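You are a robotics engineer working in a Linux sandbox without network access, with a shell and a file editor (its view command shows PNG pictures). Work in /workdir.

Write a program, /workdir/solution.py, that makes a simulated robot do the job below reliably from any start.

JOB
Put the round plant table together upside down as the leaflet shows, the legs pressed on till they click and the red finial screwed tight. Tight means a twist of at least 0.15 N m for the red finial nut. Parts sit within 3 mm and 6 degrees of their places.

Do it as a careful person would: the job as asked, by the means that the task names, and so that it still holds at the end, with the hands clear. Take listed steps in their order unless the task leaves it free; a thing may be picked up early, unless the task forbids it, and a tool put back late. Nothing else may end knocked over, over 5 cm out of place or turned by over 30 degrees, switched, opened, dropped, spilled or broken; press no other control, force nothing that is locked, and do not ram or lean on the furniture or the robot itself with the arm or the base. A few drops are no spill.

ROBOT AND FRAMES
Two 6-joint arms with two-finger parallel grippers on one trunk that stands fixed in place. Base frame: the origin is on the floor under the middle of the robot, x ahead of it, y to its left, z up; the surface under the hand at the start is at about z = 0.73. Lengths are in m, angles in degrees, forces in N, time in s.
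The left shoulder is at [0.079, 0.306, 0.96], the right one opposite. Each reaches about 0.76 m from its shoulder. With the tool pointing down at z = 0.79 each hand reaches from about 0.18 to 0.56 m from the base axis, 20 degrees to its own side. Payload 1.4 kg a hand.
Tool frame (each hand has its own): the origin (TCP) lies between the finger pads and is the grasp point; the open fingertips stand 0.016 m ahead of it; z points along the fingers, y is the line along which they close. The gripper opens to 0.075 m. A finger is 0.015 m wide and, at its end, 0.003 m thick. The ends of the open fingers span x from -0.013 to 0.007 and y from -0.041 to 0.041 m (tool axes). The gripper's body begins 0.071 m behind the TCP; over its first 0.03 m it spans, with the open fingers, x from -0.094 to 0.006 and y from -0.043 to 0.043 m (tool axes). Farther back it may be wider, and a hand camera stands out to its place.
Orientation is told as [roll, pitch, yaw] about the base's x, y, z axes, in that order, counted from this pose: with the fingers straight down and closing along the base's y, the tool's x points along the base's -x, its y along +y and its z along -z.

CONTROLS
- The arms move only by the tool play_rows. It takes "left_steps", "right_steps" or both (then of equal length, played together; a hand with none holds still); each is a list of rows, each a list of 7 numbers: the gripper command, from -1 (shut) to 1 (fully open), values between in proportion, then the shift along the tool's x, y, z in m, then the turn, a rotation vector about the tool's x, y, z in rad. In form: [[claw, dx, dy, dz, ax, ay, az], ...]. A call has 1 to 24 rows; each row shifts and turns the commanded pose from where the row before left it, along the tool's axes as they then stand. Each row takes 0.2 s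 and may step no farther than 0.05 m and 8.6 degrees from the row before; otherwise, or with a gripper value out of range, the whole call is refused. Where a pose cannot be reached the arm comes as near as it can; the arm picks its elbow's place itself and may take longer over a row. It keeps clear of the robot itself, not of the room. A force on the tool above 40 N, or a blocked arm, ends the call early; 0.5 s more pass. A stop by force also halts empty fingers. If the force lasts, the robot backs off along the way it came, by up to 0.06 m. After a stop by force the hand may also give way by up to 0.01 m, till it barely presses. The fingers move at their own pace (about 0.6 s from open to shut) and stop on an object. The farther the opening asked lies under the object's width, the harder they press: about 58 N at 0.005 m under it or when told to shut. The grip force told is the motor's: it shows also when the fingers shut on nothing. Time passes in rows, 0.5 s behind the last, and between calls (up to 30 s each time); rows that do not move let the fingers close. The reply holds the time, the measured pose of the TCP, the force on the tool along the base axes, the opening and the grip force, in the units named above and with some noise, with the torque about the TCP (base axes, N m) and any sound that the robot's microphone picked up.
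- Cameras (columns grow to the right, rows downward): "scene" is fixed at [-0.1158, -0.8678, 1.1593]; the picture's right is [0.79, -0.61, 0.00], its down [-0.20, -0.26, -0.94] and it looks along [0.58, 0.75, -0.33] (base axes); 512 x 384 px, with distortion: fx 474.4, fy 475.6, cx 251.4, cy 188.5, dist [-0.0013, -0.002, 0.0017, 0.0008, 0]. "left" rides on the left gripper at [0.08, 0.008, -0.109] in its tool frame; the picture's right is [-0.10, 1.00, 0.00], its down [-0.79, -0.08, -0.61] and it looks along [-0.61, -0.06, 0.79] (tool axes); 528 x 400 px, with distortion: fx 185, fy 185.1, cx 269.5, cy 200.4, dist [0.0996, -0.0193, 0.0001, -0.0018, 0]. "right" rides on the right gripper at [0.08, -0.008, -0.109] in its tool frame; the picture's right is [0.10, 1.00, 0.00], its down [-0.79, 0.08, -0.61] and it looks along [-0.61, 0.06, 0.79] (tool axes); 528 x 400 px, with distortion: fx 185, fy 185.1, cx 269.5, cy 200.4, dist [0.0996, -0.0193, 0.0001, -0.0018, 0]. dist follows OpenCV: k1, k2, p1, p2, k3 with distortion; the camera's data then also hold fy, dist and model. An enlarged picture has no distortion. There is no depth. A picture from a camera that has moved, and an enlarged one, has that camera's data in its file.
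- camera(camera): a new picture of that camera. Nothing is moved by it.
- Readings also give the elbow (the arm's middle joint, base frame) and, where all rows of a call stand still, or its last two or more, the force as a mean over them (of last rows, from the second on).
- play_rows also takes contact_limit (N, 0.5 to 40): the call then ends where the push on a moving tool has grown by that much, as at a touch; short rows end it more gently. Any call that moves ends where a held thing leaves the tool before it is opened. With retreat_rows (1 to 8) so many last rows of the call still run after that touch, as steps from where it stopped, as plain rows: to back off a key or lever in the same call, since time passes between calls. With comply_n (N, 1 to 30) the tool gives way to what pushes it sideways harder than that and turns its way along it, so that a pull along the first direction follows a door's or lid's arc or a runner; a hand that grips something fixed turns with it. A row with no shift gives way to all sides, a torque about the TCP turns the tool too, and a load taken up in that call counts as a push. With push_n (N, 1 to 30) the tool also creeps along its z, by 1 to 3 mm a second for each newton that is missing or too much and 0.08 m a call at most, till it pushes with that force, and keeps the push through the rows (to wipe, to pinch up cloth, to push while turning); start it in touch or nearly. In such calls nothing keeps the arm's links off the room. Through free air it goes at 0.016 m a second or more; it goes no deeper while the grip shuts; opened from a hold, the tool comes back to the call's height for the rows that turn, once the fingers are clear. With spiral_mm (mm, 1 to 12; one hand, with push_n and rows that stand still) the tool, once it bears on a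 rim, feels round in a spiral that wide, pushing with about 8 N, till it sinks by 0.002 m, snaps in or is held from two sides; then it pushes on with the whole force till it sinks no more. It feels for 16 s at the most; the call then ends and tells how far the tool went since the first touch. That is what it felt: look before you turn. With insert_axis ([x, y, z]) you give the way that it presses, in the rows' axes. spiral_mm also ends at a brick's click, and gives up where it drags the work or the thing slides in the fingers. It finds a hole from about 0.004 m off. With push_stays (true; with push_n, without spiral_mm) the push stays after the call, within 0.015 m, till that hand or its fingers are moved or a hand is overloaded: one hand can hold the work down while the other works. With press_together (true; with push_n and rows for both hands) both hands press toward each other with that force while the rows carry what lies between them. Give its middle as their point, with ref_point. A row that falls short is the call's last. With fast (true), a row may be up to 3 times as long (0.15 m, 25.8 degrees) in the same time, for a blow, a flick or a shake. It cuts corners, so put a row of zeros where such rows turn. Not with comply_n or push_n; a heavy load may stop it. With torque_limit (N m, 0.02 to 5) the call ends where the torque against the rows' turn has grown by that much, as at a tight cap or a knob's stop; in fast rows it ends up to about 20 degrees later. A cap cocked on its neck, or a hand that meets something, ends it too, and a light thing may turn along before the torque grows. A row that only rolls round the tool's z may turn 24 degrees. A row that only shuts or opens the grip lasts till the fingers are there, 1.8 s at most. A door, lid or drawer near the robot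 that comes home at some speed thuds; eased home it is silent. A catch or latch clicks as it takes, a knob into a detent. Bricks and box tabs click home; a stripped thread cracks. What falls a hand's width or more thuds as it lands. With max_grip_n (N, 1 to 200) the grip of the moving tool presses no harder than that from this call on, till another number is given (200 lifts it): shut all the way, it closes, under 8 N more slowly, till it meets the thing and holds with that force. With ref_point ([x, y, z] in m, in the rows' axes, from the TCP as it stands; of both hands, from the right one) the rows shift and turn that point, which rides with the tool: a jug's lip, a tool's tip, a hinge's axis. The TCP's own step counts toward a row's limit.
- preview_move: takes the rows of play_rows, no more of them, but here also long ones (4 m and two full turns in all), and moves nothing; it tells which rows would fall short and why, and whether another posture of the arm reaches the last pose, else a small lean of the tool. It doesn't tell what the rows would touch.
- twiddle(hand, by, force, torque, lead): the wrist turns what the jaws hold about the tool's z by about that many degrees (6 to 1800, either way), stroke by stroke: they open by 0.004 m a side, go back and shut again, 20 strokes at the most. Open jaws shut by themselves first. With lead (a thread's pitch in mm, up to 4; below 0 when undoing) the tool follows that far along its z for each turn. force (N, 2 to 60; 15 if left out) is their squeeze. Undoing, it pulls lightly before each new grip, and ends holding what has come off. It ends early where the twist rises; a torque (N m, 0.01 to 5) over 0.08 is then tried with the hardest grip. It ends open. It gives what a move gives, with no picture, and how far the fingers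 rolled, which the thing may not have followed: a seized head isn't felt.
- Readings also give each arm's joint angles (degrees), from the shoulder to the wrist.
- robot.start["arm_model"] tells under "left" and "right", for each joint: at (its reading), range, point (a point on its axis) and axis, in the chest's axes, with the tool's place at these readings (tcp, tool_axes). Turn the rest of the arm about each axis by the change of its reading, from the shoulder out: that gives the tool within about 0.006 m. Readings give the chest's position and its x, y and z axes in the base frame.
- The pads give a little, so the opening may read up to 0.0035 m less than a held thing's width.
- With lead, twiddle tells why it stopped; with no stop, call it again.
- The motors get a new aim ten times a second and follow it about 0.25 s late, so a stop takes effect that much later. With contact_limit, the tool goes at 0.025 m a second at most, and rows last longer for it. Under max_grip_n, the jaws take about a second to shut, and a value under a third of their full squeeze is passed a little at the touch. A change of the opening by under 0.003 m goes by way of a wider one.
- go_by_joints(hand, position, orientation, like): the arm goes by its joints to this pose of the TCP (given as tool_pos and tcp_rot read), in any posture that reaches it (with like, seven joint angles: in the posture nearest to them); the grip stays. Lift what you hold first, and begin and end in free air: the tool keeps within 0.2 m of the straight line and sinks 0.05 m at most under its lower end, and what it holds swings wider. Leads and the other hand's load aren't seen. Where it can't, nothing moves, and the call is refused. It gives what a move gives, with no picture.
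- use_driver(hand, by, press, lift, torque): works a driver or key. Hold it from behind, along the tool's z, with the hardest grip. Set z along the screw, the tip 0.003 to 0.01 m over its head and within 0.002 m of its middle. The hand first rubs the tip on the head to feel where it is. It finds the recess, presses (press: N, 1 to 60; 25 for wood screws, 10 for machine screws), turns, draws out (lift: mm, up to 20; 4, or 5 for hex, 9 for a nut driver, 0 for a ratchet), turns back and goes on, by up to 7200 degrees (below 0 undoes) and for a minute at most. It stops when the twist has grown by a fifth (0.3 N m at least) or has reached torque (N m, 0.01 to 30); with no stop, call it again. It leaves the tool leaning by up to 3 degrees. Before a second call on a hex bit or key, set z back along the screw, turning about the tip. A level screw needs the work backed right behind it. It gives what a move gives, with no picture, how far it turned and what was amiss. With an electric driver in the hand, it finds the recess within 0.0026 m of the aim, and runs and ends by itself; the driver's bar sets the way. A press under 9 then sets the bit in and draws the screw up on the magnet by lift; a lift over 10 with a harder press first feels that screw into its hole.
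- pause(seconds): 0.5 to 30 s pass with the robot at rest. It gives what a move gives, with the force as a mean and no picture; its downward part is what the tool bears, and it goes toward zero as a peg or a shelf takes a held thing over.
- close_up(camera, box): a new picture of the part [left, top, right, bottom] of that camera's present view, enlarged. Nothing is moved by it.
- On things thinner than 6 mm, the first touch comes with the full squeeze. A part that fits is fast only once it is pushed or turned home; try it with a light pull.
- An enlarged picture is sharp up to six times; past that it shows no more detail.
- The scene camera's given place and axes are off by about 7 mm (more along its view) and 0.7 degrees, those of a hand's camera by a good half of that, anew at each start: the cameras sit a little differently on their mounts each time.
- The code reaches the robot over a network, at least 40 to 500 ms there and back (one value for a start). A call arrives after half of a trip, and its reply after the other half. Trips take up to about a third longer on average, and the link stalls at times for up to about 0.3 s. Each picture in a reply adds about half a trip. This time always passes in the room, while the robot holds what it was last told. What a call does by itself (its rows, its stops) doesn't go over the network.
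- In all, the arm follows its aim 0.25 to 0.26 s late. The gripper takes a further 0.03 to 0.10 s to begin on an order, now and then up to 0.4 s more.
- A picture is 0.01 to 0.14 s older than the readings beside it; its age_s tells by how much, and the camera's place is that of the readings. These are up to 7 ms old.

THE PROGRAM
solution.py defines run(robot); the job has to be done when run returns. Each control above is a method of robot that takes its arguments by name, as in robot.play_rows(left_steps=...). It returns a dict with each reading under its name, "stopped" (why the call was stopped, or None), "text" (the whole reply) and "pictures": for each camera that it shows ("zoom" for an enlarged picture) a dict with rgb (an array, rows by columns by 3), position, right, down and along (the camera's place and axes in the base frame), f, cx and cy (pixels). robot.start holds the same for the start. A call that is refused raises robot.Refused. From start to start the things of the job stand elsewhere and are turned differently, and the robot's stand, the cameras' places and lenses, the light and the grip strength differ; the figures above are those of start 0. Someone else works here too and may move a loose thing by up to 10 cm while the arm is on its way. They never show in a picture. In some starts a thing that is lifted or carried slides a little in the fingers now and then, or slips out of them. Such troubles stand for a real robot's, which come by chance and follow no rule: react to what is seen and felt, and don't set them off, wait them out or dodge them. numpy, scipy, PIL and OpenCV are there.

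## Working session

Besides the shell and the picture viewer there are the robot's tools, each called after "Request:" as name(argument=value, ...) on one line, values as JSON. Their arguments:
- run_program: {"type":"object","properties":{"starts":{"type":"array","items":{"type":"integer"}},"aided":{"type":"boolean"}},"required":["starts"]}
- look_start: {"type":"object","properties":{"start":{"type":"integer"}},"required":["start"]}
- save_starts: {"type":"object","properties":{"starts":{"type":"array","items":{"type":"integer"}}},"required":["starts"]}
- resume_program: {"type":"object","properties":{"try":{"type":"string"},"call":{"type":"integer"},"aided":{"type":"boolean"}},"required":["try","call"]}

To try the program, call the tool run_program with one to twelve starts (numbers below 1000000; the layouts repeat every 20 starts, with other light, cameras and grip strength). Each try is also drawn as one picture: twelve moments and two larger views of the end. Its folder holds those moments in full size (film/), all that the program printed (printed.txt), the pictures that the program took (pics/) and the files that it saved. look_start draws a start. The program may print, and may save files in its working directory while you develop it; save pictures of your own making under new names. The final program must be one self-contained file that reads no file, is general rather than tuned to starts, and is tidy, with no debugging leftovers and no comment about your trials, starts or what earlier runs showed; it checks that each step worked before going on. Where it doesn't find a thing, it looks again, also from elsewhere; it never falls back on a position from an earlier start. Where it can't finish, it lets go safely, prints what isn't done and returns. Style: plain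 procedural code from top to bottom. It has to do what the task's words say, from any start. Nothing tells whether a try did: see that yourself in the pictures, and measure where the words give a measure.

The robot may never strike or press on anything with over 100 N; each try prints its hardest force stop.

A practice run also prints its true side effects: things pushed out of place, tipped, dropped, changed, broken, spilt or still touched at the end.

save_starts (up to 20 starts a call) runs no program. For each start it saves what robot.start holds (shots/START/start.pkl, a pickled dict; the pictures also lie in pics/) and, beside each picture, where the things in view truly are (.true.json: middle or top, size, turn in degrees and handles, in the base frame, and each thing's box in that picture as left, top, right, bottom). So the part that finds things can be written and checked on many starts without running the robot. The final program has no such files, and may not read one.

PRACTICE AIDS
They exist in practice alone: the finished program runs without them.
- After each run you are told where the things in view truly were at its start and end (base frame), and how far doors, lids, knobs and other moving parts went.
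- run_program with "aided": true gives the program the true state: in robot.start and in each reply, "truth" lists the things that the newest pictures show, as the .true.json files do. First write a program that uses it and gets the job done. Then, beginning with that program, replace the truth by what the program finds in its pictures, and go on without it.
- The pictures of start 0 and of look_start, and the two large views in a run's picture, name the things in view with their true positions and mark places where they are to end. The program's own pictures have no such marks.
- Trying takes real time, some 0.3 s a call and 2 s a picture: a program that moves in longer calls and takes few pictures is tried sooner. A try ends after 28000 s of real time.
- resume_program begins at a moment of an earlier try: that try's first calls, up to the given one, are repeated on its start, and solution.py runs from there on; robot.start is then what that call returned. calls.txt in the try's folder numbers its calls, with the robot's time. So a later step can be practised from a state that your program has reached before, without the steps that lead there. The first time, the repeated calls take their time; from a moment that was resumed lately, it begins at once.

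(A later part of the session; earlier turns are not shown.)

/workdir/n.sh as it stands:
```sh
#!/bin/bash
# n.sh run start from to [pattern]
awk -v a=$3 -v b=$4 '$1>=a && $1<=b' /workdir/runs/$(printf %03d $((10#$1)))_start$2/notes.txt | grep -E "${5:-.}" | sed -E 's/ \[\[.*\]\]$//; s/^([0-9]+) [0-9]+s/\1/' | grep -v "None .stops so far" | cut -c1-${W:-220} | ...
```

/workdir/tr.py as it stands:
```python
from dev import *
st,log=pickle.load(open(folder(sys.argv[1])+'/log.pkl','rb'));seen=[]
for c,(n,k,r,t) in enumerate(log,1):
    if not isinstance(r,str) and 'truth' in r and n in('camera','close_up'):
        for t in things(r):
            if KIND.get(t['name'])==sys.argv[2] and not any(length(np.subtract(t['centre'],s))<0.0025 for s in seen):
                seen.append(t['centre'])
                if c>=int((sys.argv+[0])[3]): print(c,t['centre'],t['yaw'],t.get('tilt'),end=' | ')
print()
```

Request:
run_program(starts=[228,239,240,241,242,243,244,245,246,247], aided=true)

```text
start 228: the program ran to its end; ended at 860 s after 569 calls; force stops 0; side effects: none; picture: runs/035_start228/film.png
truly, at the start (base frame, m): walnut apron rail middle [0.567, -0.496, 0.752], turned 123.0 degrees; walnut bun foot middle [0.366, 0.287, 0.749], turned -121.0 degrees; walnut apron rail middle [0.339, -0.407, 0.754], turned 90.0 degrees; walnut bun foot middle [0.361, 0.392, 0.74], turned 60.0 degrees; walnut apron rail middle [0.574, -0.367, 0.751], turned -11.0 degrees; walnut bun foot middle [0.259, 0.162, 0.749], turned -79.0 degrees; walnut apron rail middle [0.551, -0.332, 0.754], turned -180.0 degrees; walnut bun foot middle [0.334, 0.073, 0.749], turned 98.0 degrees; stretcher with the stud middle [0.37, -0.355, 0.756], turned -90.0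 degrees; stretcher with the middle hole middle [0.305, -0.355, 0.753], turned -90.0 degrees; turned table leg middle [0.49, 0.265, 0.817], turned -90.0 degrees; turned table leg middle [0.49, 0.203, 0.817], turned -90.0 degrees; turned table leg middle [0.49, 0.141, 0.817], turned -90.0 degrees; turned table leg middle [0.49, 0.079, 0.817], turned -90.0 degrees; red finial nut middle [0.6, 0.221, 0.739], turned -141.0 degrees; round plant table top middle [0.405, -0.09, 0.755], turned -90.0 degrees
truly, at the end (base frame, m): walnut apron rail middle [0.345, -0.09, 0.77], turned 90.0 degrees; walnut bun foot middle [0.344, -0.15, 0.912], turned -90.0 degrees; walnut apron rail middle [0.464, -0.09, 0.77], turned -90.0 degrees; walnut bun foot middle [0.464, -0.03, 0.912], turned 76.0 degrees; walnut apron rail middle [0.404, -0.15, 0.77], turned -1.0 degrees; walnut bun foot middle [0.464, -0.15, 0.912], turned -153.0 degrees; walnut apron rail middle [0.404, -0.03, 0.77], turned -180.0 degrees; walnut bun foot middle [0.344, -0.03, 0.912], turned 8.0 degrees; stretcher with the stud middle [0.404, -0.09, 0.9], turned 45.0 degrees; stretcher with the middle hole middle [0.404, -0.09, 0.896], turned -45.0 degrees; turned table leg middle [0.464, -0.15, 0.833], turned -120.0 degrees; turned table leg middle [0.344, -0.15, 0.833], turned -165.0 degrees; turned table leg middle [0.464, -0.03, 0.833], turned 150.0 degrees; turned table leg middle [0.344, -0.03, 0.833], turned -105.0 degrees; red finial nut middle [0.404, -0.09, 0.911], turned -179.0 degrees
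The table is put together.
calls 569 pics 133 real 1655 cpu 109 MB 261

start 239: the program ran to its end; ended at 862 s after 591 calls; force stops 0; side effects: none; picture: runs/035_start239/film.png
truly, at the start (base frame, m): walnut apron rail middle [0.576, -0.34, 0.736], turned -88.0 degrees; walnut bun foot middle [0.337, 0.238, 0.749], turned -143.0 degrees; walnut apron rail middle [0.425, -0.402, 0.754], turned 56.0 degrees; walnut bun foot middle [0.569, 0.311, 0.74], turned 103.0 degrees; walnut apron rail middle [0.207, -0.317, 0.745], turned -131.0 degrees; walnut bun foot middle [0.434, 0.136, 0.749], turned -87.0 degrees; walnut apron rail middle [0.662, -0.393, 0.745], turned -179.0 degrees; walnut bun foot middle [0.36, 0.073, 0.749], turned 22.0 degrees; stretcher with the stud middle [0.45, -0.255, 0.748], turned -2.0 degrees; stretcher with the middle hole middle [0.305, -0.355, 0.753], turned -90.0 degrees; turned table leg middle [0.49, 0.265, 0.817], turned -90.0 degrees; turned table leg middle [0.49, 0.203, 0.817], turned -90.0 degrees; turned table leg middle [0.49, 0.141, 0.817], turned -90.0 degrees; turned table leg middle [0.49, 0.079, 0.817], turned -90.0 degrees; red finial nut middle [0.202, 0.069, 0.739], turned -68.0 degrees; round plant table top middle [0.405, -0.09, 0.755], turned -90.0 degrees
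truly, at the end (base frame, m): walnut apron rail middle [0.405, -0.151, 0.77], turned 1.0 degrees; walnut bun foot middle [0.464, -0.151, 0.912], turned -143.0 degrees; walnut apron rail middle [0.404, -0.031, 0.77], turned 0.0 degrees; walnut bun foot middle [0.344, -0.031, 0.912], turned 13.0 degrees; walnut apron rail middle [0.464, -0.091, 0.77], turned -90.0 degrees; walnut bun foot middle [0.344, -0.151, 0.912], turned -147.0 degrees; walnut apron rail middle [0.344, -0.091, 0.77], turned -90.0 degrees; walnut bun foot middle [0.464, -0.031, 0.912], turned -33.0 degrees; stretcher with the stud middle [0.403, -0.091, 0.9], turned 45.0 degrees; stretcher with the middle hole middle [0.403, -0.09, 0.896], turned -45.0 degrees; turned table leg middle [0.464, -0.151, 0.833], turned -89.0 degrees; turned table leg middle [0.344, -0.151, 0.833], turned 165.0 degrees; turned table leg middle [0.464, -0.031, 0.833], turned -60.0 degrees; turned table leg middle [0.344, -0.031, 0.833], turned -90.0 degrees; red finial nut middle [0.403, -0.091, 0.911], turned -173.0 degrees
Setback: the lower slipped out of the fingers
Setback: the fingers missed the foot
The table is put together.
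calls 591 pics 144 real 1710 cpu 101 MB 277

start 240: the program ran to its end; ended at 1022 s after 575 calls; force stops 0; side effects: none; picture: runs/035_start240/film.png
truly, at the start (base frame, m): walnut apron rail middle [0.58, -0.478, 0.751], turned 172.0 degrees; walnut apron rail middle [0.548, -0.317, 0.754], turned 30.0 degrees; walnut bun foot middle [0.46, 0.361, 0.74], turned 6.0 degrees; walnut apron rail middle [0.443, -0.358, 0.754], turned 175.0 degrees; walnut bun foot middle [0.423, 0.18, 0.749], turned 14.0 degrees; walnut apron rail middle [0.578, -0.417, 0.751], turned 21.0 degrees; walnut bun foot middle [0.594, 0.216, 0.74], turned 19.0 degrees; stretcher with the stud middle [0.37, -0.355, 0.756], turned -90.0 degrees; stretcher with the middle hole middle [0.305, -0.355, 0.753], turned -90.0 degrees; turned table leg middle [0.49, 0.265, 0.817], turned -90.0 degrees; turned table leg middle [0.49, 0.203, 0.817], turned -90.0 degrees; turned table leg middle [0.49, 0.141, 0.817], turned -90.0 degrees; turned table leg middle [0.49, 0.079, 0.817], turned -90.0 degrees; red finial nut middle [0.259, 0.264, 0.748], turned -81.0 degrees; yellow cloth middle [0.56, 0.429, 0.746], its own corners [[0.547, 0.525, 0.731], [0.475, 0.428, 0.731], [0.547, 0.339, 0.738], [0.656, 0.505, 0.732]], 30% lying open; round plant table top middle [0.405, -0.09, 0.755], turned -90.0 degrees
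truly, at the end (base frame, m): walnut apron rail middle [0.344, -0.09, 0.77], turned -91.0 degrees; walnut bun foot middle [0.464, -0.03, 0.912], turned -90.0 degrees; walnut apron rail middle [0.405, -0.03, 0.77], turned 0.0 degrees; walnut bun foot middle [0.344, -0.15, 0.912], turned -175.0 degrees; walnut apron rail middle [0.464, -0.091, 0.77], turned -91.0 degrees; walnut bun foot middle [0.464, -0.151, 0.912], turned -92.0 degrees; walnut apron rail middle [0.404, -0.15, 0.77], turned 0.0 degrees; walnut bun foot middle [0.344, -0.03, 0.912], turned 19.0 degrees; stretcher with the stud middle [0.404, -0.09, 0.9], turned 44.0 degrees; stretcher with the middle hole middle [0.404, -0.09, 0.896], turned 135.0 degrees; turned table leg middle [0.464, -0.15, 0.833], turned 166.0 degrees; turned table leg middle [0.344, -0.15, 0.833], turned 179.0 degrees; turned table leg middle [0.464, -0.03, 0.833], turned -165.0 degrees; turned table leg middle [0.344, -0.03, 0.833], turned -91.0 degrees; red finial nut middle [0.404, -0.09, 0.911], turned -43.0 degrees
The table is put together.
calls 575 pics 139 real 1786 cpu 106 MB 264

start 241: the program ran to its end; ended at 1346 s after 677 calls; force stops 0; side effects: none; picture: runs/035_start241/film.png
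truly, at the start (base frame, m): walnut apron rail middle [0.351, -0.31, 0.754], turned -79.0 degrees; walnut bun foot middle [0.31, 0.12, 0.749], turned -29.0 degrees; walnut apron rail middle [0.416, -0.232, 0.754], turned -179.0 degrees; walnut bun foot middle [0.593, 0.262, 0.74], turned -18.0 degrees; walnut apron rail middle [0.212, -0.33, 0.745], turned -142.0 degrees; walnut bun foot middle [0.199, 0.0, 0.74], turned 145.0 degrees; walnut apron rail middle [0.548, -0.519, 0.745], turned 53.0 degrees; walnut bun foot middle [0.241, 0.127, 0.74], turned -46.0 degrees; stretcher with the stud middle [0.397, -0.401, 0.752], turned -89.0 degrees; stretcher with the middle hole middle [0.574, -0.276, 0.736], turned 94.0 degrees; turned table leg middle [0.49, 0.265, 0.817], turned -90.0 degrees; turned table leg middle [0.49, 0.203, 0.817], turned -90.0 degrees; turned table leg middle [0.49, 0.141, 0.817], turned -90.0 degrees; turned table leg middle [0.49, 0.079, 0.817], turned -90.0 degrees; red finial nut middle [0.33, 0.271, 0.748], turned 28.0 degrees; round plant table top middle [0.405, -0.09, 0.755], turned -90.0 degrees
truly, at the end (base frame, m): walnut apron rail middle [0.404, -0.029, 0.77], turned -180.0 degrees; walnut bun foot middle [0.344, -0.149, 0.912], turned -30.0 degrees; walnut apron rail middle [0.404, -0.149, 0.77], turned 180.0 degrees; walnut bun foot middle [0.344, -0.029, 0.912], turned 153.0 degrees; walnut apron rail middle [0.463, -0.089, 0.77], turned -90.0 degrees; walnut bun foot middle [0.464, -0.029, 0.912], turned 44.0 degrees; walnut apron rail middle [0.343, -0.09, 0.77], turned -90.0 degrees; walnut bun foot middle [0.463, -0.149, 0.912], turned -119.0 degrees; stretcher with the stud middle [0.403, -0.089, 0.9], turned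 45.0 degrees; stretcher with the middle hole middle [0.403, -0.089, 0.896], turned 135.0 degrees; turned table leg middle [0.464, -0.149, 0.833], turned -105.0 degrees; turned table leg middle [0.344, -0.149, 0.833], turned 137.0 degrees; turned table leg middle [0.463, -0.029, 0.833], turned -90.0 degrees; turned table leg middle [0.343, -0.029, 0.833], turned -161.0 degrees; red finial nut middle [0.403, -0.089, 0.911], turned 63.0 degrees
Setback: no grip leads the leg to its place
Setback: no leg is to be seen
Setback: the lower slipped out of the fingers
Setback: the foot is not seen where it was
The table is put together.
calls 677 pics 198 real 2295 cpu 345 MB 285

start 242: the program ran to its end; ended at 1131 s after 603 calls; force stops 0; side effects: none; picture: runs/035_start242/film.png
truly, at the start (base frame, m): walnut apron rail middle [0.415, -0.531, 0.736], turned -23.0 degrees; walnut bun foot middle [0.297, 0.374, 0.74], turned 74.0 degrees; walnut apron rail middle [0.396, -0.407, 0.754], turned 90.0 degrees; walnut bun foot middle [0.572, 0.289, 0.74], turned 46.0 degrees; walnut apron rail middle [0.256, -0.187, 0.754], turned 95.0 degrees; walnut bun foot middle [0.213, -0.106, 0.74], turned 38.0 degrees; walnut apron rail middle [0.452, -0.354, 0.754], turned 125.0 degrees; walnut bun foot middle [0.569, 0.109, 0.743], turned -67.0 degrees; stretcher with the stud middle [0.48, -0.263, 0.752], turned -4.0 degrees; stretcher with the middle hole middle [0.306, -0.318, 0.745], turned -179.0 degrees; turned table leg middle [0.49, 0.265, 0.817], turned -90.0 degrees; turned table leg middle [0.49, 0.203, 0.817], turned -90.0 degrees; turned table leg middle [0.49, 0.141, 0.817], turned -90.0 degrees; turned table leg middle [0.49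, 0.079, 0.817], turned -90.0 degrees; red finial nut middle [0.566, 0.054, 0.743], turned -174.0 degrees; round plant table top middle [0.405, -0.09, 0.755], turned -90.0 degrees
truly, at the end (base frame, m): walnut apron rail middle [0.344, -0.09, 0.77], turned -91.0 degrees; walnut bun foot middle [0.344, -0.029, 0.912], turned 72.0 degrees; walnut apron rail middle [0.405, -0.03, 0.77], turned 180.0 degrees; walnut bun foot middle [0.464, -0.151, 0.912], turned 0.0 degrees; walnut apron rail middle [0.464, -0.091, 0.77], turned 89.0 degrees; walnut bun foot middle [0.464, -0.03, 0.912], turned -98.0 degrees; walnut apron rail middle [0.404, -0.15, 0.77], turned 180.0 degrees; walnut bun foot middle [0.343, -0.15, 0.912], turned -172.0 degrees; stretcher with the stud middle [0.404, -0.09, 0.9], turned 44.0 degrees; stretcher with the middle hole middle [0.404, -0.09, 0.896], turned -46.0 degrees; turned table leg middle [0.463, -0.15, 0.833], turned -60.0 degrees; turned table leg middle [0.343, -0.149, 0.833], turned 180.0 degrees; turned table leg middle [0.464, -0.03, 0.833], turned 150.0 degrees; turned table leg middle [0.344, -0.029, 0.833], turned -91.0 degrees; red finial nut middle [0.404, -0.09, 0.911], turned 174.0 degrees
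Setback: the nut is not down and tight
Setback: the fingers do not get down to the foot
The table is put together.
calls 603 pics 150 real 2006 cpu 232 MB 257

start 243: the program ran to its end; ended at 934 s after 570 calls; force stops 0; side effects: none; picture: runs/035_start243/film.png
truly, at the start (base frame, m): walnut apron rail middle [0.579, -0.245, 0.745], turned -90.0 degrees; walnut bun foot middle [0.564, 0.217, 0.744], turned 25.0 degrees; walnut apron rail middle [0.529, -0.516, 0.736], turned 16.0 degrees; walnut bun foot middle [0.536, 0.161, 0.749], turned 0.0 degrees; walnut apron rail middle [0.576, -0.425, 0.736], turned -93.0 degrees; walnut bun foot middle [0.313, 0.076, 0.749], turned 53.0 degrees; walnut apron rail middle [0.363, -0.247, 0.754], turned 10.0 degrees; walnut bun foot middle [0.443, 0.203, 0.749], turned -171.0 degrees; stretcher with the stud middle [0.206, -0.263, 0.739], turned 88.0 degrees; stretcher with the middle hole middle [0.353, -0.396, 0.746], turned -124.0 degrees; turned table leg middle [0.49, 0.265, 0.817], turned -90.0 degrees; turned table leg middle [0.49, 0.203, 0.817], turned -90.0 degrees; turned table leg middle [0.49, 0.141, 0.817], turned -90.0 degrees; turned table leg middle [0.49, 0.079, 0.817], turned -90.0 degrees; red finial nut middle [0.352, 0.368, 0.739], turned 99.0 degrees; round plant table top middle [0.405, -0.09, 0.755], turned -90.0 degrees
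truly, at the end (base frame, m): walnut apron rail middle [0.404, -0.15, 0.77], turned 0.0 degrees; walnut bun foot middle [0.344, -0.03, 0.912], turned -19.0 degrees; walnut apron rail middle [0.404, -0.029, 0.77], turned 0.0 degrees; walnut bun foot middle [0.464, -0.03, 0.912], turned 60.0 degrees; walnut apron rail middle [0.343, -0.09, 0.77], turned 90.0 degrees; walnut bun foot middle [0.464, -0.15, 0.912], turned -96.0 degrees; walnut apron rail middle [0.464, -0.089, 0.77], turned 90.0 degrees; walnut bun foot middle [0.344, -0.15, 0.912], turned -109.0 degrees; stretcher with the stud middle [0.404, -0.09, 0.9], turned 45.0 degrees; stretcher with the middle hole middle [0.404, -0.09, 0.896], turned -45.0 degrees; turned table leg middle [0.464, -0.149, 0.833], turned -59.0 degrees; turned table leg middle [0.344, -0.15, 0.833], turned -75.0 degrees; turned table leg middle [0.464, -0.029, 0.833], turned -75.0 degrees; turned table leg middle [0.344, -0.03, 0.833], turned -90.0 degrees; red finial nut middle [0.404, -0.09, 0.911], turned -77.0 degrees; yellow cloth middle [0.56, 0.429, 0.746], its own corners [[0.547, 0.525, 0.731], [0.475, 0.428, 0.731], [0.547, 0.339, 0.738], [0.656, 0.505, 0.732]], 30% lying open
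Setback: the nut is not seen where it was
The table is put together.
calls 570 pics 139 real 1699 cpu 121 MB 247

start 244: the program ran to its end; ended at 901 s after 528 calls; force stops 0; side effects: none; picture: runs/035_start244/film.png
truly, at the start (base frame, m): walnut apron rail middle [0.548, -0.333, 0.754], turned -92.0 degrees; walnut bun foot middle [0.346, 0.133, 0.749], turned 8.0 degrees; walnut apron rail middle [0.486, -0.247, 0.754], turned -163.0 degrees; walnut bun foot middle [0.582, 0.175, 0.74], turned 161.0 degrees; walnut apron rail middle [0.22, -0.239, 0.75], turned 18.0 degrees; walnut bun foot middle [0.498, 0.335, 0.74], turned 97.0 degrees; walnut apron rail middle [0.427, -0.481, 0.754], turned 114.0 degrees; walnut bun foot middle [0.258, 0.25, 0.749], turned 147.0 degrees; stretcher with the stud middle [0.37, -0.355, 0.756], turned -90.0 degrees; stretcher with the middle hole middle [0.309, -0.341, 0.753], turned 86.0 degrees; turned table leg middle [0.49, 0.265, 0.817], turned -90.0 degrees; turned table leg middle [0.49, 0.203, 0.817], turned -90.0 degrees; turned table leg middle [0.49, 0.141, 0.817], turned -90.0 degrees; turned table leg middle [0.49, 0.079, 0.817], turned -90.0 degrees; red finial nut middle [0.233, -0.024, 0.739], turned -3.0 degrees; round plant table top middle [0.405, -0.09, 0.755], turned -90.0 degrees
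truly, at the end (base frame, m): walnut apron rail middle [0.343, -0.09, 0.77], turned -91.0 degrees; walnut bun foot middle [0.343, -0.15, 0.912], turned 141.0 degrees; walnut apron rail middle [0.403, -0.15, 0.77], turned 180.0 degrees; walnut bun foot middle [0.343, -0.029, 0.912], turned 160.0 degrees; walnut apron rail middle [0.463, -0.09, 0.77], turned 90.0 degrees; walnut bun foot middle [0.463, -0.03, 0.912], turned -144.0 degrees; walnut apron rail middle [0.404, -0.03, 0.77], turned 180.0 degrees; walnut bun foot middle [0.463, -0.15, 0.912], turned 11.0 degrees; stretcher with the stud middle [0.403, -0.09, 0.9], turned -136.0 degrees; stretcher with the middle hole middle [0.403, -0.09, 0.896], turned 134.0 degrees; turned table leg middle [0.462, -0.15, 0.833], turned -60.0 degrees; turned table leg middle [0.342, -0.149, 0.833], turned -75.0 degrees; turned table leg middle [0.463, -0.03, 0.833], turned -90.0 degrees; turned table leg middle [0.343, -0.029, 0.833], turned -91.0 degrees; red finial nut middle [0.403, -0.09, 0.911], turned 87.0 degrees
(second look)
The table is put together.
calls 528 pics 128 real 1687 cpu 87 MB 264

start 245: the program ran to its end; ended at 1368 s after 780 calls; force stops 0; side effects: none; picture: runs/035_start245/film.png
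truly, at the start (base frame, m): walnut apron rail middle [0.316, -0.319, 0.736], turned -77.0 degrees; walnut bun foot middle [0.45, 0.151, 0.749], turned 176.0 degrees; walnut apron rail middle [0.625, -0.477, 0.754], turned 47.0 degrees; walnut bun foot middle [0.468, 0.353, 0.74], turned -105.0 degrees; walnut apron rail middle [0.682, -0.332, 0.736], turned 77.0 degrees; walnut bun foot middle [0.529, 0.117, 0.749], turned 118.0 degrees; walnut apron rail middle [0.517, -0.268, 0.754], turned -108.0 degrees; walnut bun foot middle [0.673, 0.018, 0.74], turned -103.0 degrees; stretcher with the stud middle [0.47, -0.355, 0.756], turned -90.0 degrees; stretcher with the middle hole middle [0.405, -0.355, 0.753], turned -90.0 degrees; turned table leg middle [0.59, 0.265, 0.817], turned -90.0 degrees; turned table leg middle [0.59, 0.203, 0.817], turned -90.0 degrees; turned table leg middle [0.59, 0.141, 0.817], turned -90.0 degrees; turned table leg middle [0.59, 0.079, 0.817], turned -90.0 degrees; red finial nut middle [0.318, 0.092, 0.739], turned 46.0 degrees; yellow cloth middle [0.66, 0.429, 0.746], its own corners [[0.647, 0.525, 0.731], [0.575, 0.428, 0.731], [0.647, 0.339, 0.738], [0.756, 0.505, 0.732]], 30% lying open
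truly, at the end (base frame, m): walnut apron rail middle [0.566, -0.089, 0.77], turned 91.0 degrees; walnut bun foot middle [0.565, -0.028, 0.912], turned 162.0 degrees; walnut apron rail middle [0.507, -0.149, 0.77], turned 1.0 degrees; walnut bun foot middle [0.567, -0.148, 0.912], turned -30.0 degrees; walnut apron rail middle [0.446, -0.09, 0.77], turned -89.0 degrees; walnut bun foot middle [0.446, -0.15, 0.912], turned 120.0 degrees; walnut apron rail middle [0.505, -0.03, 0.77], turned -179.0 degrees; walnut bun foot middle [0.731, -0.108, 0.74], turned -179.0 degrees; stretcher with the stud middle [0.506, -0.089, 0.9], turned 46.0 degrees; stretcher with the middle hole middle [0.505, -0.089, 0.896], turned 136.0 degrees; turned table leg middle [0.567, -0.149, 0.833], turned -122.0 degrees; turned table leg middle [0.565, -0.029, 0.833], turned -149.0 degrees; turned table leg middle [0.447, -0.15, 0.833], turned 120.0 degrees; turned table leg middle [0.445, -0.03, 0.833], turned -90.0 degrees; red finial nut middle [0.506, -0.089, 0.911], turned 44.0 degrees
Setback: the fingers missed the rail
Setback: the rail is not seen where it was
Setback: no grip leads the nut to its place
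Setback: the nut is not down and tight
Setback: the fingers missed the foot
Setback: the foot is not seen where it was
Setback: no grip leads the foot to its place
Setback: no grip leads the foot to its place
Setback: no grip leads the foot to its place
Setback: no grip leads the foot to its place
Setback: no grip leads the foot to its place
Not done: foot
calls 780 pics 185 real 2443 cpu 268 MB 285

start 246: the program ran to its end; ended at 796 s after 516 calls; force stops 0; side effects: none; picture: runs/035_start246/film.png
truly, at the start (base frame, m): walnut apron rail middle [0.477, -0.279, 0.754], turned 99.0 degrees; walnut bun foot middle [0.577, 0.082, 0.74], turned -112.0 degrees; walnut apron rail middle [0.582, -0.457, 0.751], turned 12.0 degrees; walnut bun foot middle [0.543, 0.256, 0.749], turned 15.0 degrees; walnut apron rail middle [0.58, -0.241, 0.745], turned 103.0 degrees; walnut bun foot middle [0.404, 0.18, 0.749], turned 0.0 degrees; walnut apron rail middle [0.482, -0.387, 0.754], turned 5.0 degrees; walnut bun foot middle [0.203, 0.071, 0.74], turned -143.0 degrees; stretcher with the stud middle [0.37, -0.355, 0.756], turned -90.0 degrees; stretcher with the middle hole middle [0.305, -0.355, 0.753], turned -90.0 degrees; turned table leg middle [0.49, 0.265, 0.817], turned -90.0 degrees; turned table leg middle [0.49, 0.203, 0.817], turned -90.0 degrees; turned table leg middle [0.49, 0.141, 0.817], turned -90.0 degrees; turned table leg middle [0.49, 0.079, 0.817], turned -90.0 degrees; red finial nut middle [0.29, 0.283, 0.748], turned -97.0 degrees; round plant table top middle [0.405, -0.09, 0.755], turned -90.0 degrees
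truly, at the end (base frame, m): walnut apron rail middle [0.464, -0.091, 0.77], turned 90.0 degrees; walnut bun foot middle [0.344, -0.03, 0.912], turned -157.0 degrees; walnut apron rail middle [0.344, -0.091, 0.77], turned 90.0 degrees; walnut bun foot middle [0.464, -0.03, 0.912], turned 59.0 degrees; walnut apron rail middle [0.404, -0.15, 0.77], turned 0.0 degrees; walnut bun foot middle [0.344, -0.151, 0.912], turned 13.0 degrees; walnut apron rail middle [0.405, -0.03, 0.77], turned 0.0 degrees; walnut bun foot middle [0.464, -0.151, 0.912], turned -38.0 degrees; stretcher with the stud middle [0.404, -0.091, 0.9], turned 44.0 degrees; stretcher with the middle hole middle [0.404, -0.091, 0.896], turned 135.0 degrees; turned table leg middle [0.464, -0.151, 0.833], turned -75.0 degrees; turned table leg middle [0.344, -0.15, 0.833], turned -91.0 degrees; turned table leg middle [0.464, -0.031, 0.833], turned -90.0 degrees; turned table leg middle [0.344, -0.03, 0.833], turned -90.0 degrees; red finial nut middle [0.404, -0.091, 0.911], turned -64.0 degrees
The table is put together.
calls 516 pics 124 real 1530 cpu 79 MB 293

start 247: the program ran to its end; ended at 903 s after 504 calls; force stops 0; side effects: none; picture: runs/035_start247/film.png
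truly, at the start (base frame, m): walnut apron rail middle [0.22, 0.208, 0.75], turned 20.0 degrees; walnut bun foot middle [0.216, 0.482, 0.74], turned 172.0 degrees; walnut apron rail middle [0.444, -0.047, 0.753], turned 127.0 degrees; walnut bun foot middle [0.573, 0.531, 0.74], turned 18.0 degrees; walnut apron rail middle [0.458, 0.197, 0.754], turned 164.0 degrees; walnut bun foot middle [0.223, 0.388, 0.74], turned 37.0 degrees; walnut apron rail middle [0.686, -0.001, 0.745], turned 126.0 degrees; walnut bun foot middle [0.572, 0.364, 0.74], turned 18.0 degrees; stretcher with the stud middle [0.37, 0.095, 0.756], turned -90.0 degrees; stretcher with the middle hole middle [0.305, 0.095, 0.753], turned -90.0 degrees; turned table leg middle [0.49, 0.715, 0.817], turned -90.0 degrees; turned table leg middle [0.49, 0.653, 0.817], turned -90.0 degrees; turned table leg middle [0.49, 0.591, 0.817], turned -90.0 degrees; turned table leg middle [0.49, 0.529, 0.817], turned -90.0 degrees; red finial nut middle [0.277, 0.62, 0.748], turned -27.0 degrees; round plant table top middle [0.405, 0.36, 0.755], turned -90.0 degrees
truly, at the end (base frame, m): walnut apron rail middle [0.463, 0.359, 0.77], turned 89.0 degrees; walnut bun foot middle [0.462, 0.299, 0.912], turned 62.0 degrees; walnut apron rail middle [0.343, 0.361, 0.77], turned -91.0 degrees; walnut bun foot middle [0.342, 0.3, 0.912], turned 17.0 degrees; walnut apron rail middle [0.404, 0.419, 0.77], turned 180.0 degrees; walnut bun foot middle [0.463, 0.419, 0.912], turned -114.0 degrees; walnut apron rail middle [0.403, 0.3, 0.77], turned 180.0 degrees; walnut bun foot middle [0.343, 0.42, 0.912], turned 17.0 degrees; stretcher with the stud middle [0.403, 0.359, 0.9], turned 44.0 degrees; stretcher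 with the middle hole middle [0.403, 0.359, 0.896], turned -46.0 degrees; turned table leg middle [0.342, 0.3, 0.833], turned -91.0 degrees; turned table leg middle [0.343, 0.42, 0.833], turned -90.0 degrees; turned table leg middle [0.462, 0.299, 0.833], turned -90.0 degrees; turned table leg middle [0.463, 0.419, 0.833], turned -90.0 degrees; red finial nut middle [0.403, 0.359, 0.911], turned -125.0 degrees; round plant table top middle [0.403, 0.36, 0.755], turned -91.0 degrees
The table is put together.
calls 504 pics 121 real 1658 cpu 96 MB 234
```

```bash
cd /workdir && export OMP_NUM_THREADS=1 && python3 tr.py 035:245 foot 2>&1 | tail -30; W=200 H=60 ./n.sh 035 245 560 780 'etback|take|grip' 
```

```text
1 [0.45, 0.151, 0.749] 176.0 0 | 1 [0.468, 0.353, 0.74] -105.0 180 | 1 [0.529, 0.117, 0.749] 118.0 0 | 1 [0.673, 0.018, 0.74] -103.0 0 | 669 [0.465, 0.351, 0.776] -105.0 179 | 671 [0.482, 0.222, 0.782] 171.0 93 | 680 [0.485, 0.221, 0.753] 165.0 90 | 688 [0.485, 0.221, 0.796] 164.0 90 | 690 [0.562, -0.148, 0.955] -30.0 1 | 694 [0.564, -0.15, 0.927] -28.0 2 | 702 [0.567, -0.149, 0.912] -30.0 1 | 717 [0.448, 0.149, 0.782] 176.0 1 | 719 [0.565, -0.029, 0.951] 162.0 0 | 721 [0.565, -0.029, 0.926] 162.0 0 | 725 [0.565, -0.029, 0.913] 162.0 1 | 737 [0.53, 0.12, 0.791] 119.0 1 | 739 [0.448, -0.148, 0.955] 120.0 1 | 741 [0.447, -0.15, 0.927] 120.0 1 | 748 [0.446, -0.15, 0.912] 120.0 0 | 766 [0.731, -0.108, 0.74] -179.0 0 | 
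669 grip [-0.1 -0.0 -0.1|1.11 -3.12 0.90] 0.912 [1.12] 77.6 26.8
669 grip purchase 108 False
672 grip [0.0 -0.1 0.1|-0.23 0.14 -0.20] 0.883 [1.02] 74.1 26.8
688 grip [-0.5 -0.2 -0.0|0.33 2.75 -0.86] 0.852 [1.2 1.2 0.952 1.2 0.888 1.19] 68.2 26.9
688 grip purchase 101 False
694 grip [0.0 0.0 -0.0|0.01 -0.70 -0.02] 0.924 [0.855] 24.9 26.9
702 grip [-0.5 0.7 -0.3|-0.05 4.08 0.19] 0.918 [0.925] 2.76 26.9
717 grip [-0.3 0.0 0.2|-0.25 0.20 0.19] 0.919 [1.06] 53.3 26.9
717 grip purchase 115 False
721 grip [-0.0 0.0 0.1|-0.05 0.14 0.04] 0.918 [1.05] 55.1 26.9
725 grip [-0.0 0.0 0.1|-0.05 -0.07 0.04] 0.897 [1.03] 53.8 26.9
737 grip [-0.3 0.0 0.2|-0.02 -0.07 0.02] 0.922 [1.13] 53.5 26.6
737 grip purchase 108 False
741 grip [-0.2 0.0 0.3|-0.14 -0.14 0.10] 0.898 [0.938 0.944 0.944 0.944 0.943 0.644] 51.2 26.6
748 grip [0.1 -0.1 -0.1|0.32 -0.10 -0.15] 0.852 [0.958 0.96 0.958 0.962 0.814 0.962] 38.3 26.6
773 SETBACK no grip leads the foot to its place
774 SETBACK no grip leads the foot to its place
775 SETBACK no grip leads the foot to its place
776 SETBACK no grip leads the foot to its place
777 SETBACK no grip leads the foot to its place
```

View /workdir/runs/035_start245/film.png

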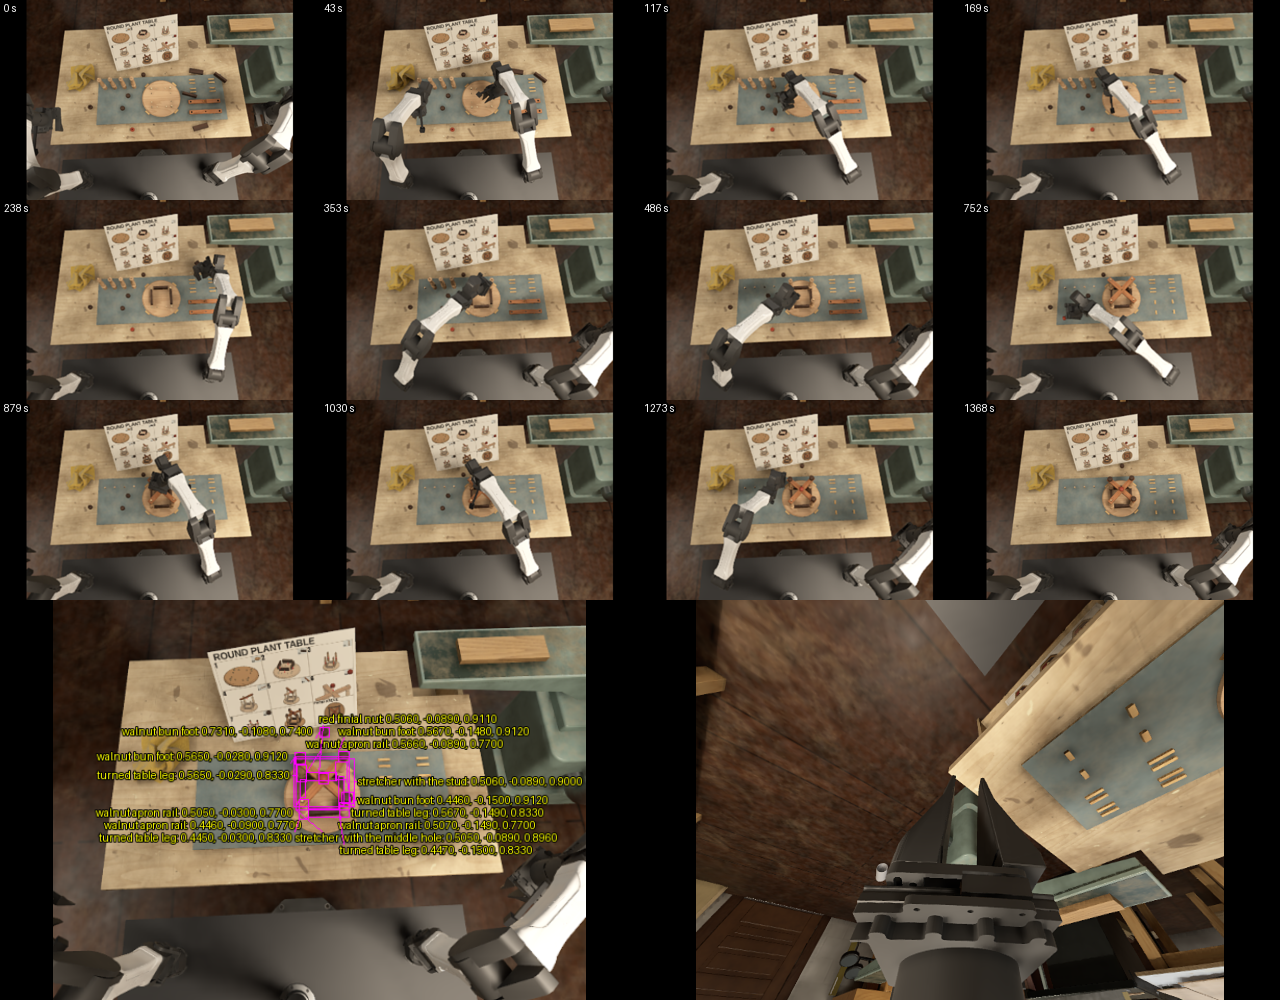

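```bash
cd /workdir && export OMP_NUM_THREADS=1 && W=220 H=70 ./n.sh 035 245 748 775; sed -n '755,770p' runs/035_start245/calls.txt | cut -c1-200; cat kv.py | head -40
```

```text
748 locate right [-0.1 -0.1 -0.1|0.03 -0.01 -0.05] 0.904 889 0.179
748 top [0.0 0.0 0.0|-0.00 -0.00 0.04] [0.6 0.1 9.0|-0.00 -0.00 0.71] 0.901 698 1
748 grip [0.1 -0.1 -0.1|0.32 -0.10 -0.15] 0.852 [0.958 0.96 0.958 0.962 0.814 0.962] 38.3 26.6
748 final foot [(-0.6 -0.7 -0.1)]
752 locate right [-0.1 -0.3 0.2|-0.07 0.09 -0.03] 0.898 985 0.231
752 top [0.1 0.1 -0.0|0.00 -0.00 0.02] [0.7 0.1 9.0|0.00 -0.00 0.73] 0.898 846 1
752 confirm foot [(-0.3 -0.3 -0.1)] 0.842 0.834 0.951
752 ===== foot <673.3 18.3 730.9 yaw 0.1 tilt 0.3>
752 plan foot 4.91 55
755 locate left [-0.9 -0.8 0.8|0.11 0.00 -0.10] 0.847 260 0.27
756 locate left [0.1 0.1 -0.1|-0.07 -0.12 0.05] 0.893 199 0.0818
756 examine foot <673.3 18.3 730.9 yaw 0.1 tilt 0.3> -> foot <673.6 19.0 729.9 yaw 12.5 tilt 0.6> True 0.915 41.2 0.73 0 0.756 0 [1.16 1.16 1.16 1.16 1.16 1.2 1.2 1.16 1.16 1.17 1.17 1.2 1.16 0.905 0.938 0.851 0.805 0.98
757   home 0 (-2.7 2.3 -1.2) 3.24
758   home 1 (-0.2 0.6 2.2) 1.65
759   home 2 (-1.1 0.9 1.6) 0.533
760   home 0 (-1.2 2.2 0.2) 0.997
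761 closed 0 34.3 [-0.1 1.4 1.3|-0.03 0.01 0.05]
764 SETBACK the fingers missed the foot
764 ===== foot <673.6 19.0 729.9 yaw 0.1 tilt 0.6>
764 plan foot 6.32 69
764 plan foot 6.32 69
766 locate left [-0.5 -0.3 0.7|0.14 0.07 -0.04] 0.854 231 0.273
766 forget foot <673.6 19.0 729.9 yaw 0.1 tilt 0.6> True
766 SETBACK the foot is not seen where it was
767 locate left [0.0 -0.0 0.0|0.00 0.00 -0.00] 0.855 234 0.0794
768 locate right [0.4 0.1 -0.0|-0.07 -0.03 0.01] 0.921 192 0.304
769 find foot <733.5 -107.7 729.0 yaw -0.1 tilt 1.3> True 0.889 28.5 0.0975 0 1 0
771 locate right [0.3 -0.8 -0.7|0.11 -0.15 0.03] 0.892 381 0.272
772 locate right [0.0 0.0 0.0|-0.00 -0.00 0.00] 0.926 31.5 0.113
772 examine foot <733.5 -107.7 729.0 yaw -0.1 tilt 1.3> -> foot <732.3 -108.2 731.1 yaw -0.9 tilt 0.3> True 0.922 56.3 0.827 0 1 0 [1.25 0.559]
772 search []
772 ===== foot <732.3 -108.2 731.1 yaw -0.9 tilt 0.3>
773 locate right [0.1 0.2 -0.1|-0.03 0.04 0.05] 0.839 24.3 0.0973
773 examine foot <732.3 -108.2 731.1 yaw -0.9 tilt 0.3> -> foot <732.5 -108.3 731.3 yaw -0.9 tilt 0.3> True 0.92 58.9 0.867 0 1 0 [1.25 0.507]
773 SETBACK no grip leads the foot to its place
773 ===== foot <732.5 -108.3 731.3 yaw -0.9 tilt 0.3>
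774 locate right [0.1 0.1 0.0|-0.03 0.01 0.04] 0.424 11 0.0966
774 top [0.0 0.0 0.0|0.00 0.00 0.00] [0.7 0.1 9.0|0.00 0.00 0.73] 0 0 17
774 locate right [0.1 0.2 -0.3|-0.02 0.10 0.02] 0.914 26.5 0.0966
774 examine foot <732.5 -108.3 731.3 yaw -0.9 tilt 0.3> -> foot <732.5 -108.3 731.1 yaw -0.9 tilt 0.3> True 0.922 56.2 0.882 0 1 0 [1.26 0.525]
774 SETBACK no grip leads the foot to its place
774 ===== foot <732.5 -108.3 731.1 yaw -0.9 tilt 0.3>
775 locate right [-1.1 -2.1 -1.0|-0.29 -0.20 -0.37] 0.892 27.7 0.69
775 examine foot <732.5 -108.3 731.1 yaw -0.9 tilt 0.3> -> foot <733.0 -112.8 730.6 yaw -1.1 tilt 0.5> True 0.923 56.3 0.799 0 1 0 [1.24 0.535]
775 SETBACK no grip leads the foot to its place
775 ===== foot <733.0 -112.8 730.6 yaw -1.1 tilt 0.5>
755 1252.0 s camera
756 1252.3 s close_up
757 1255.4 s play_rows
758 1256.3 s play_rows
759 1257.1 s play_rows
760 1259.2 s play_rows
761 1260.4 s play_rows
762 1261.3 s play_rows
763 1262.5 s play_rows
764 1265.0 s play_rows
765 1273.3 s play_rows
766 1273.5 s camera
767 1273.8 s camera
768 1274.1 s camera
769 1274.4 s camera
770 1278.4 s play_rows
from dev import *
ims=[]
for a in sys.argv[1:]:
    K=kept(folder(a))
    for c in map(int,a.split(':')[2].split(',')): ims.append(show_kept(K[c] if c<0 else min(K,key=lambda k:abs(k['call']-c))))
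save(ims,min(3,len(ims)))
```

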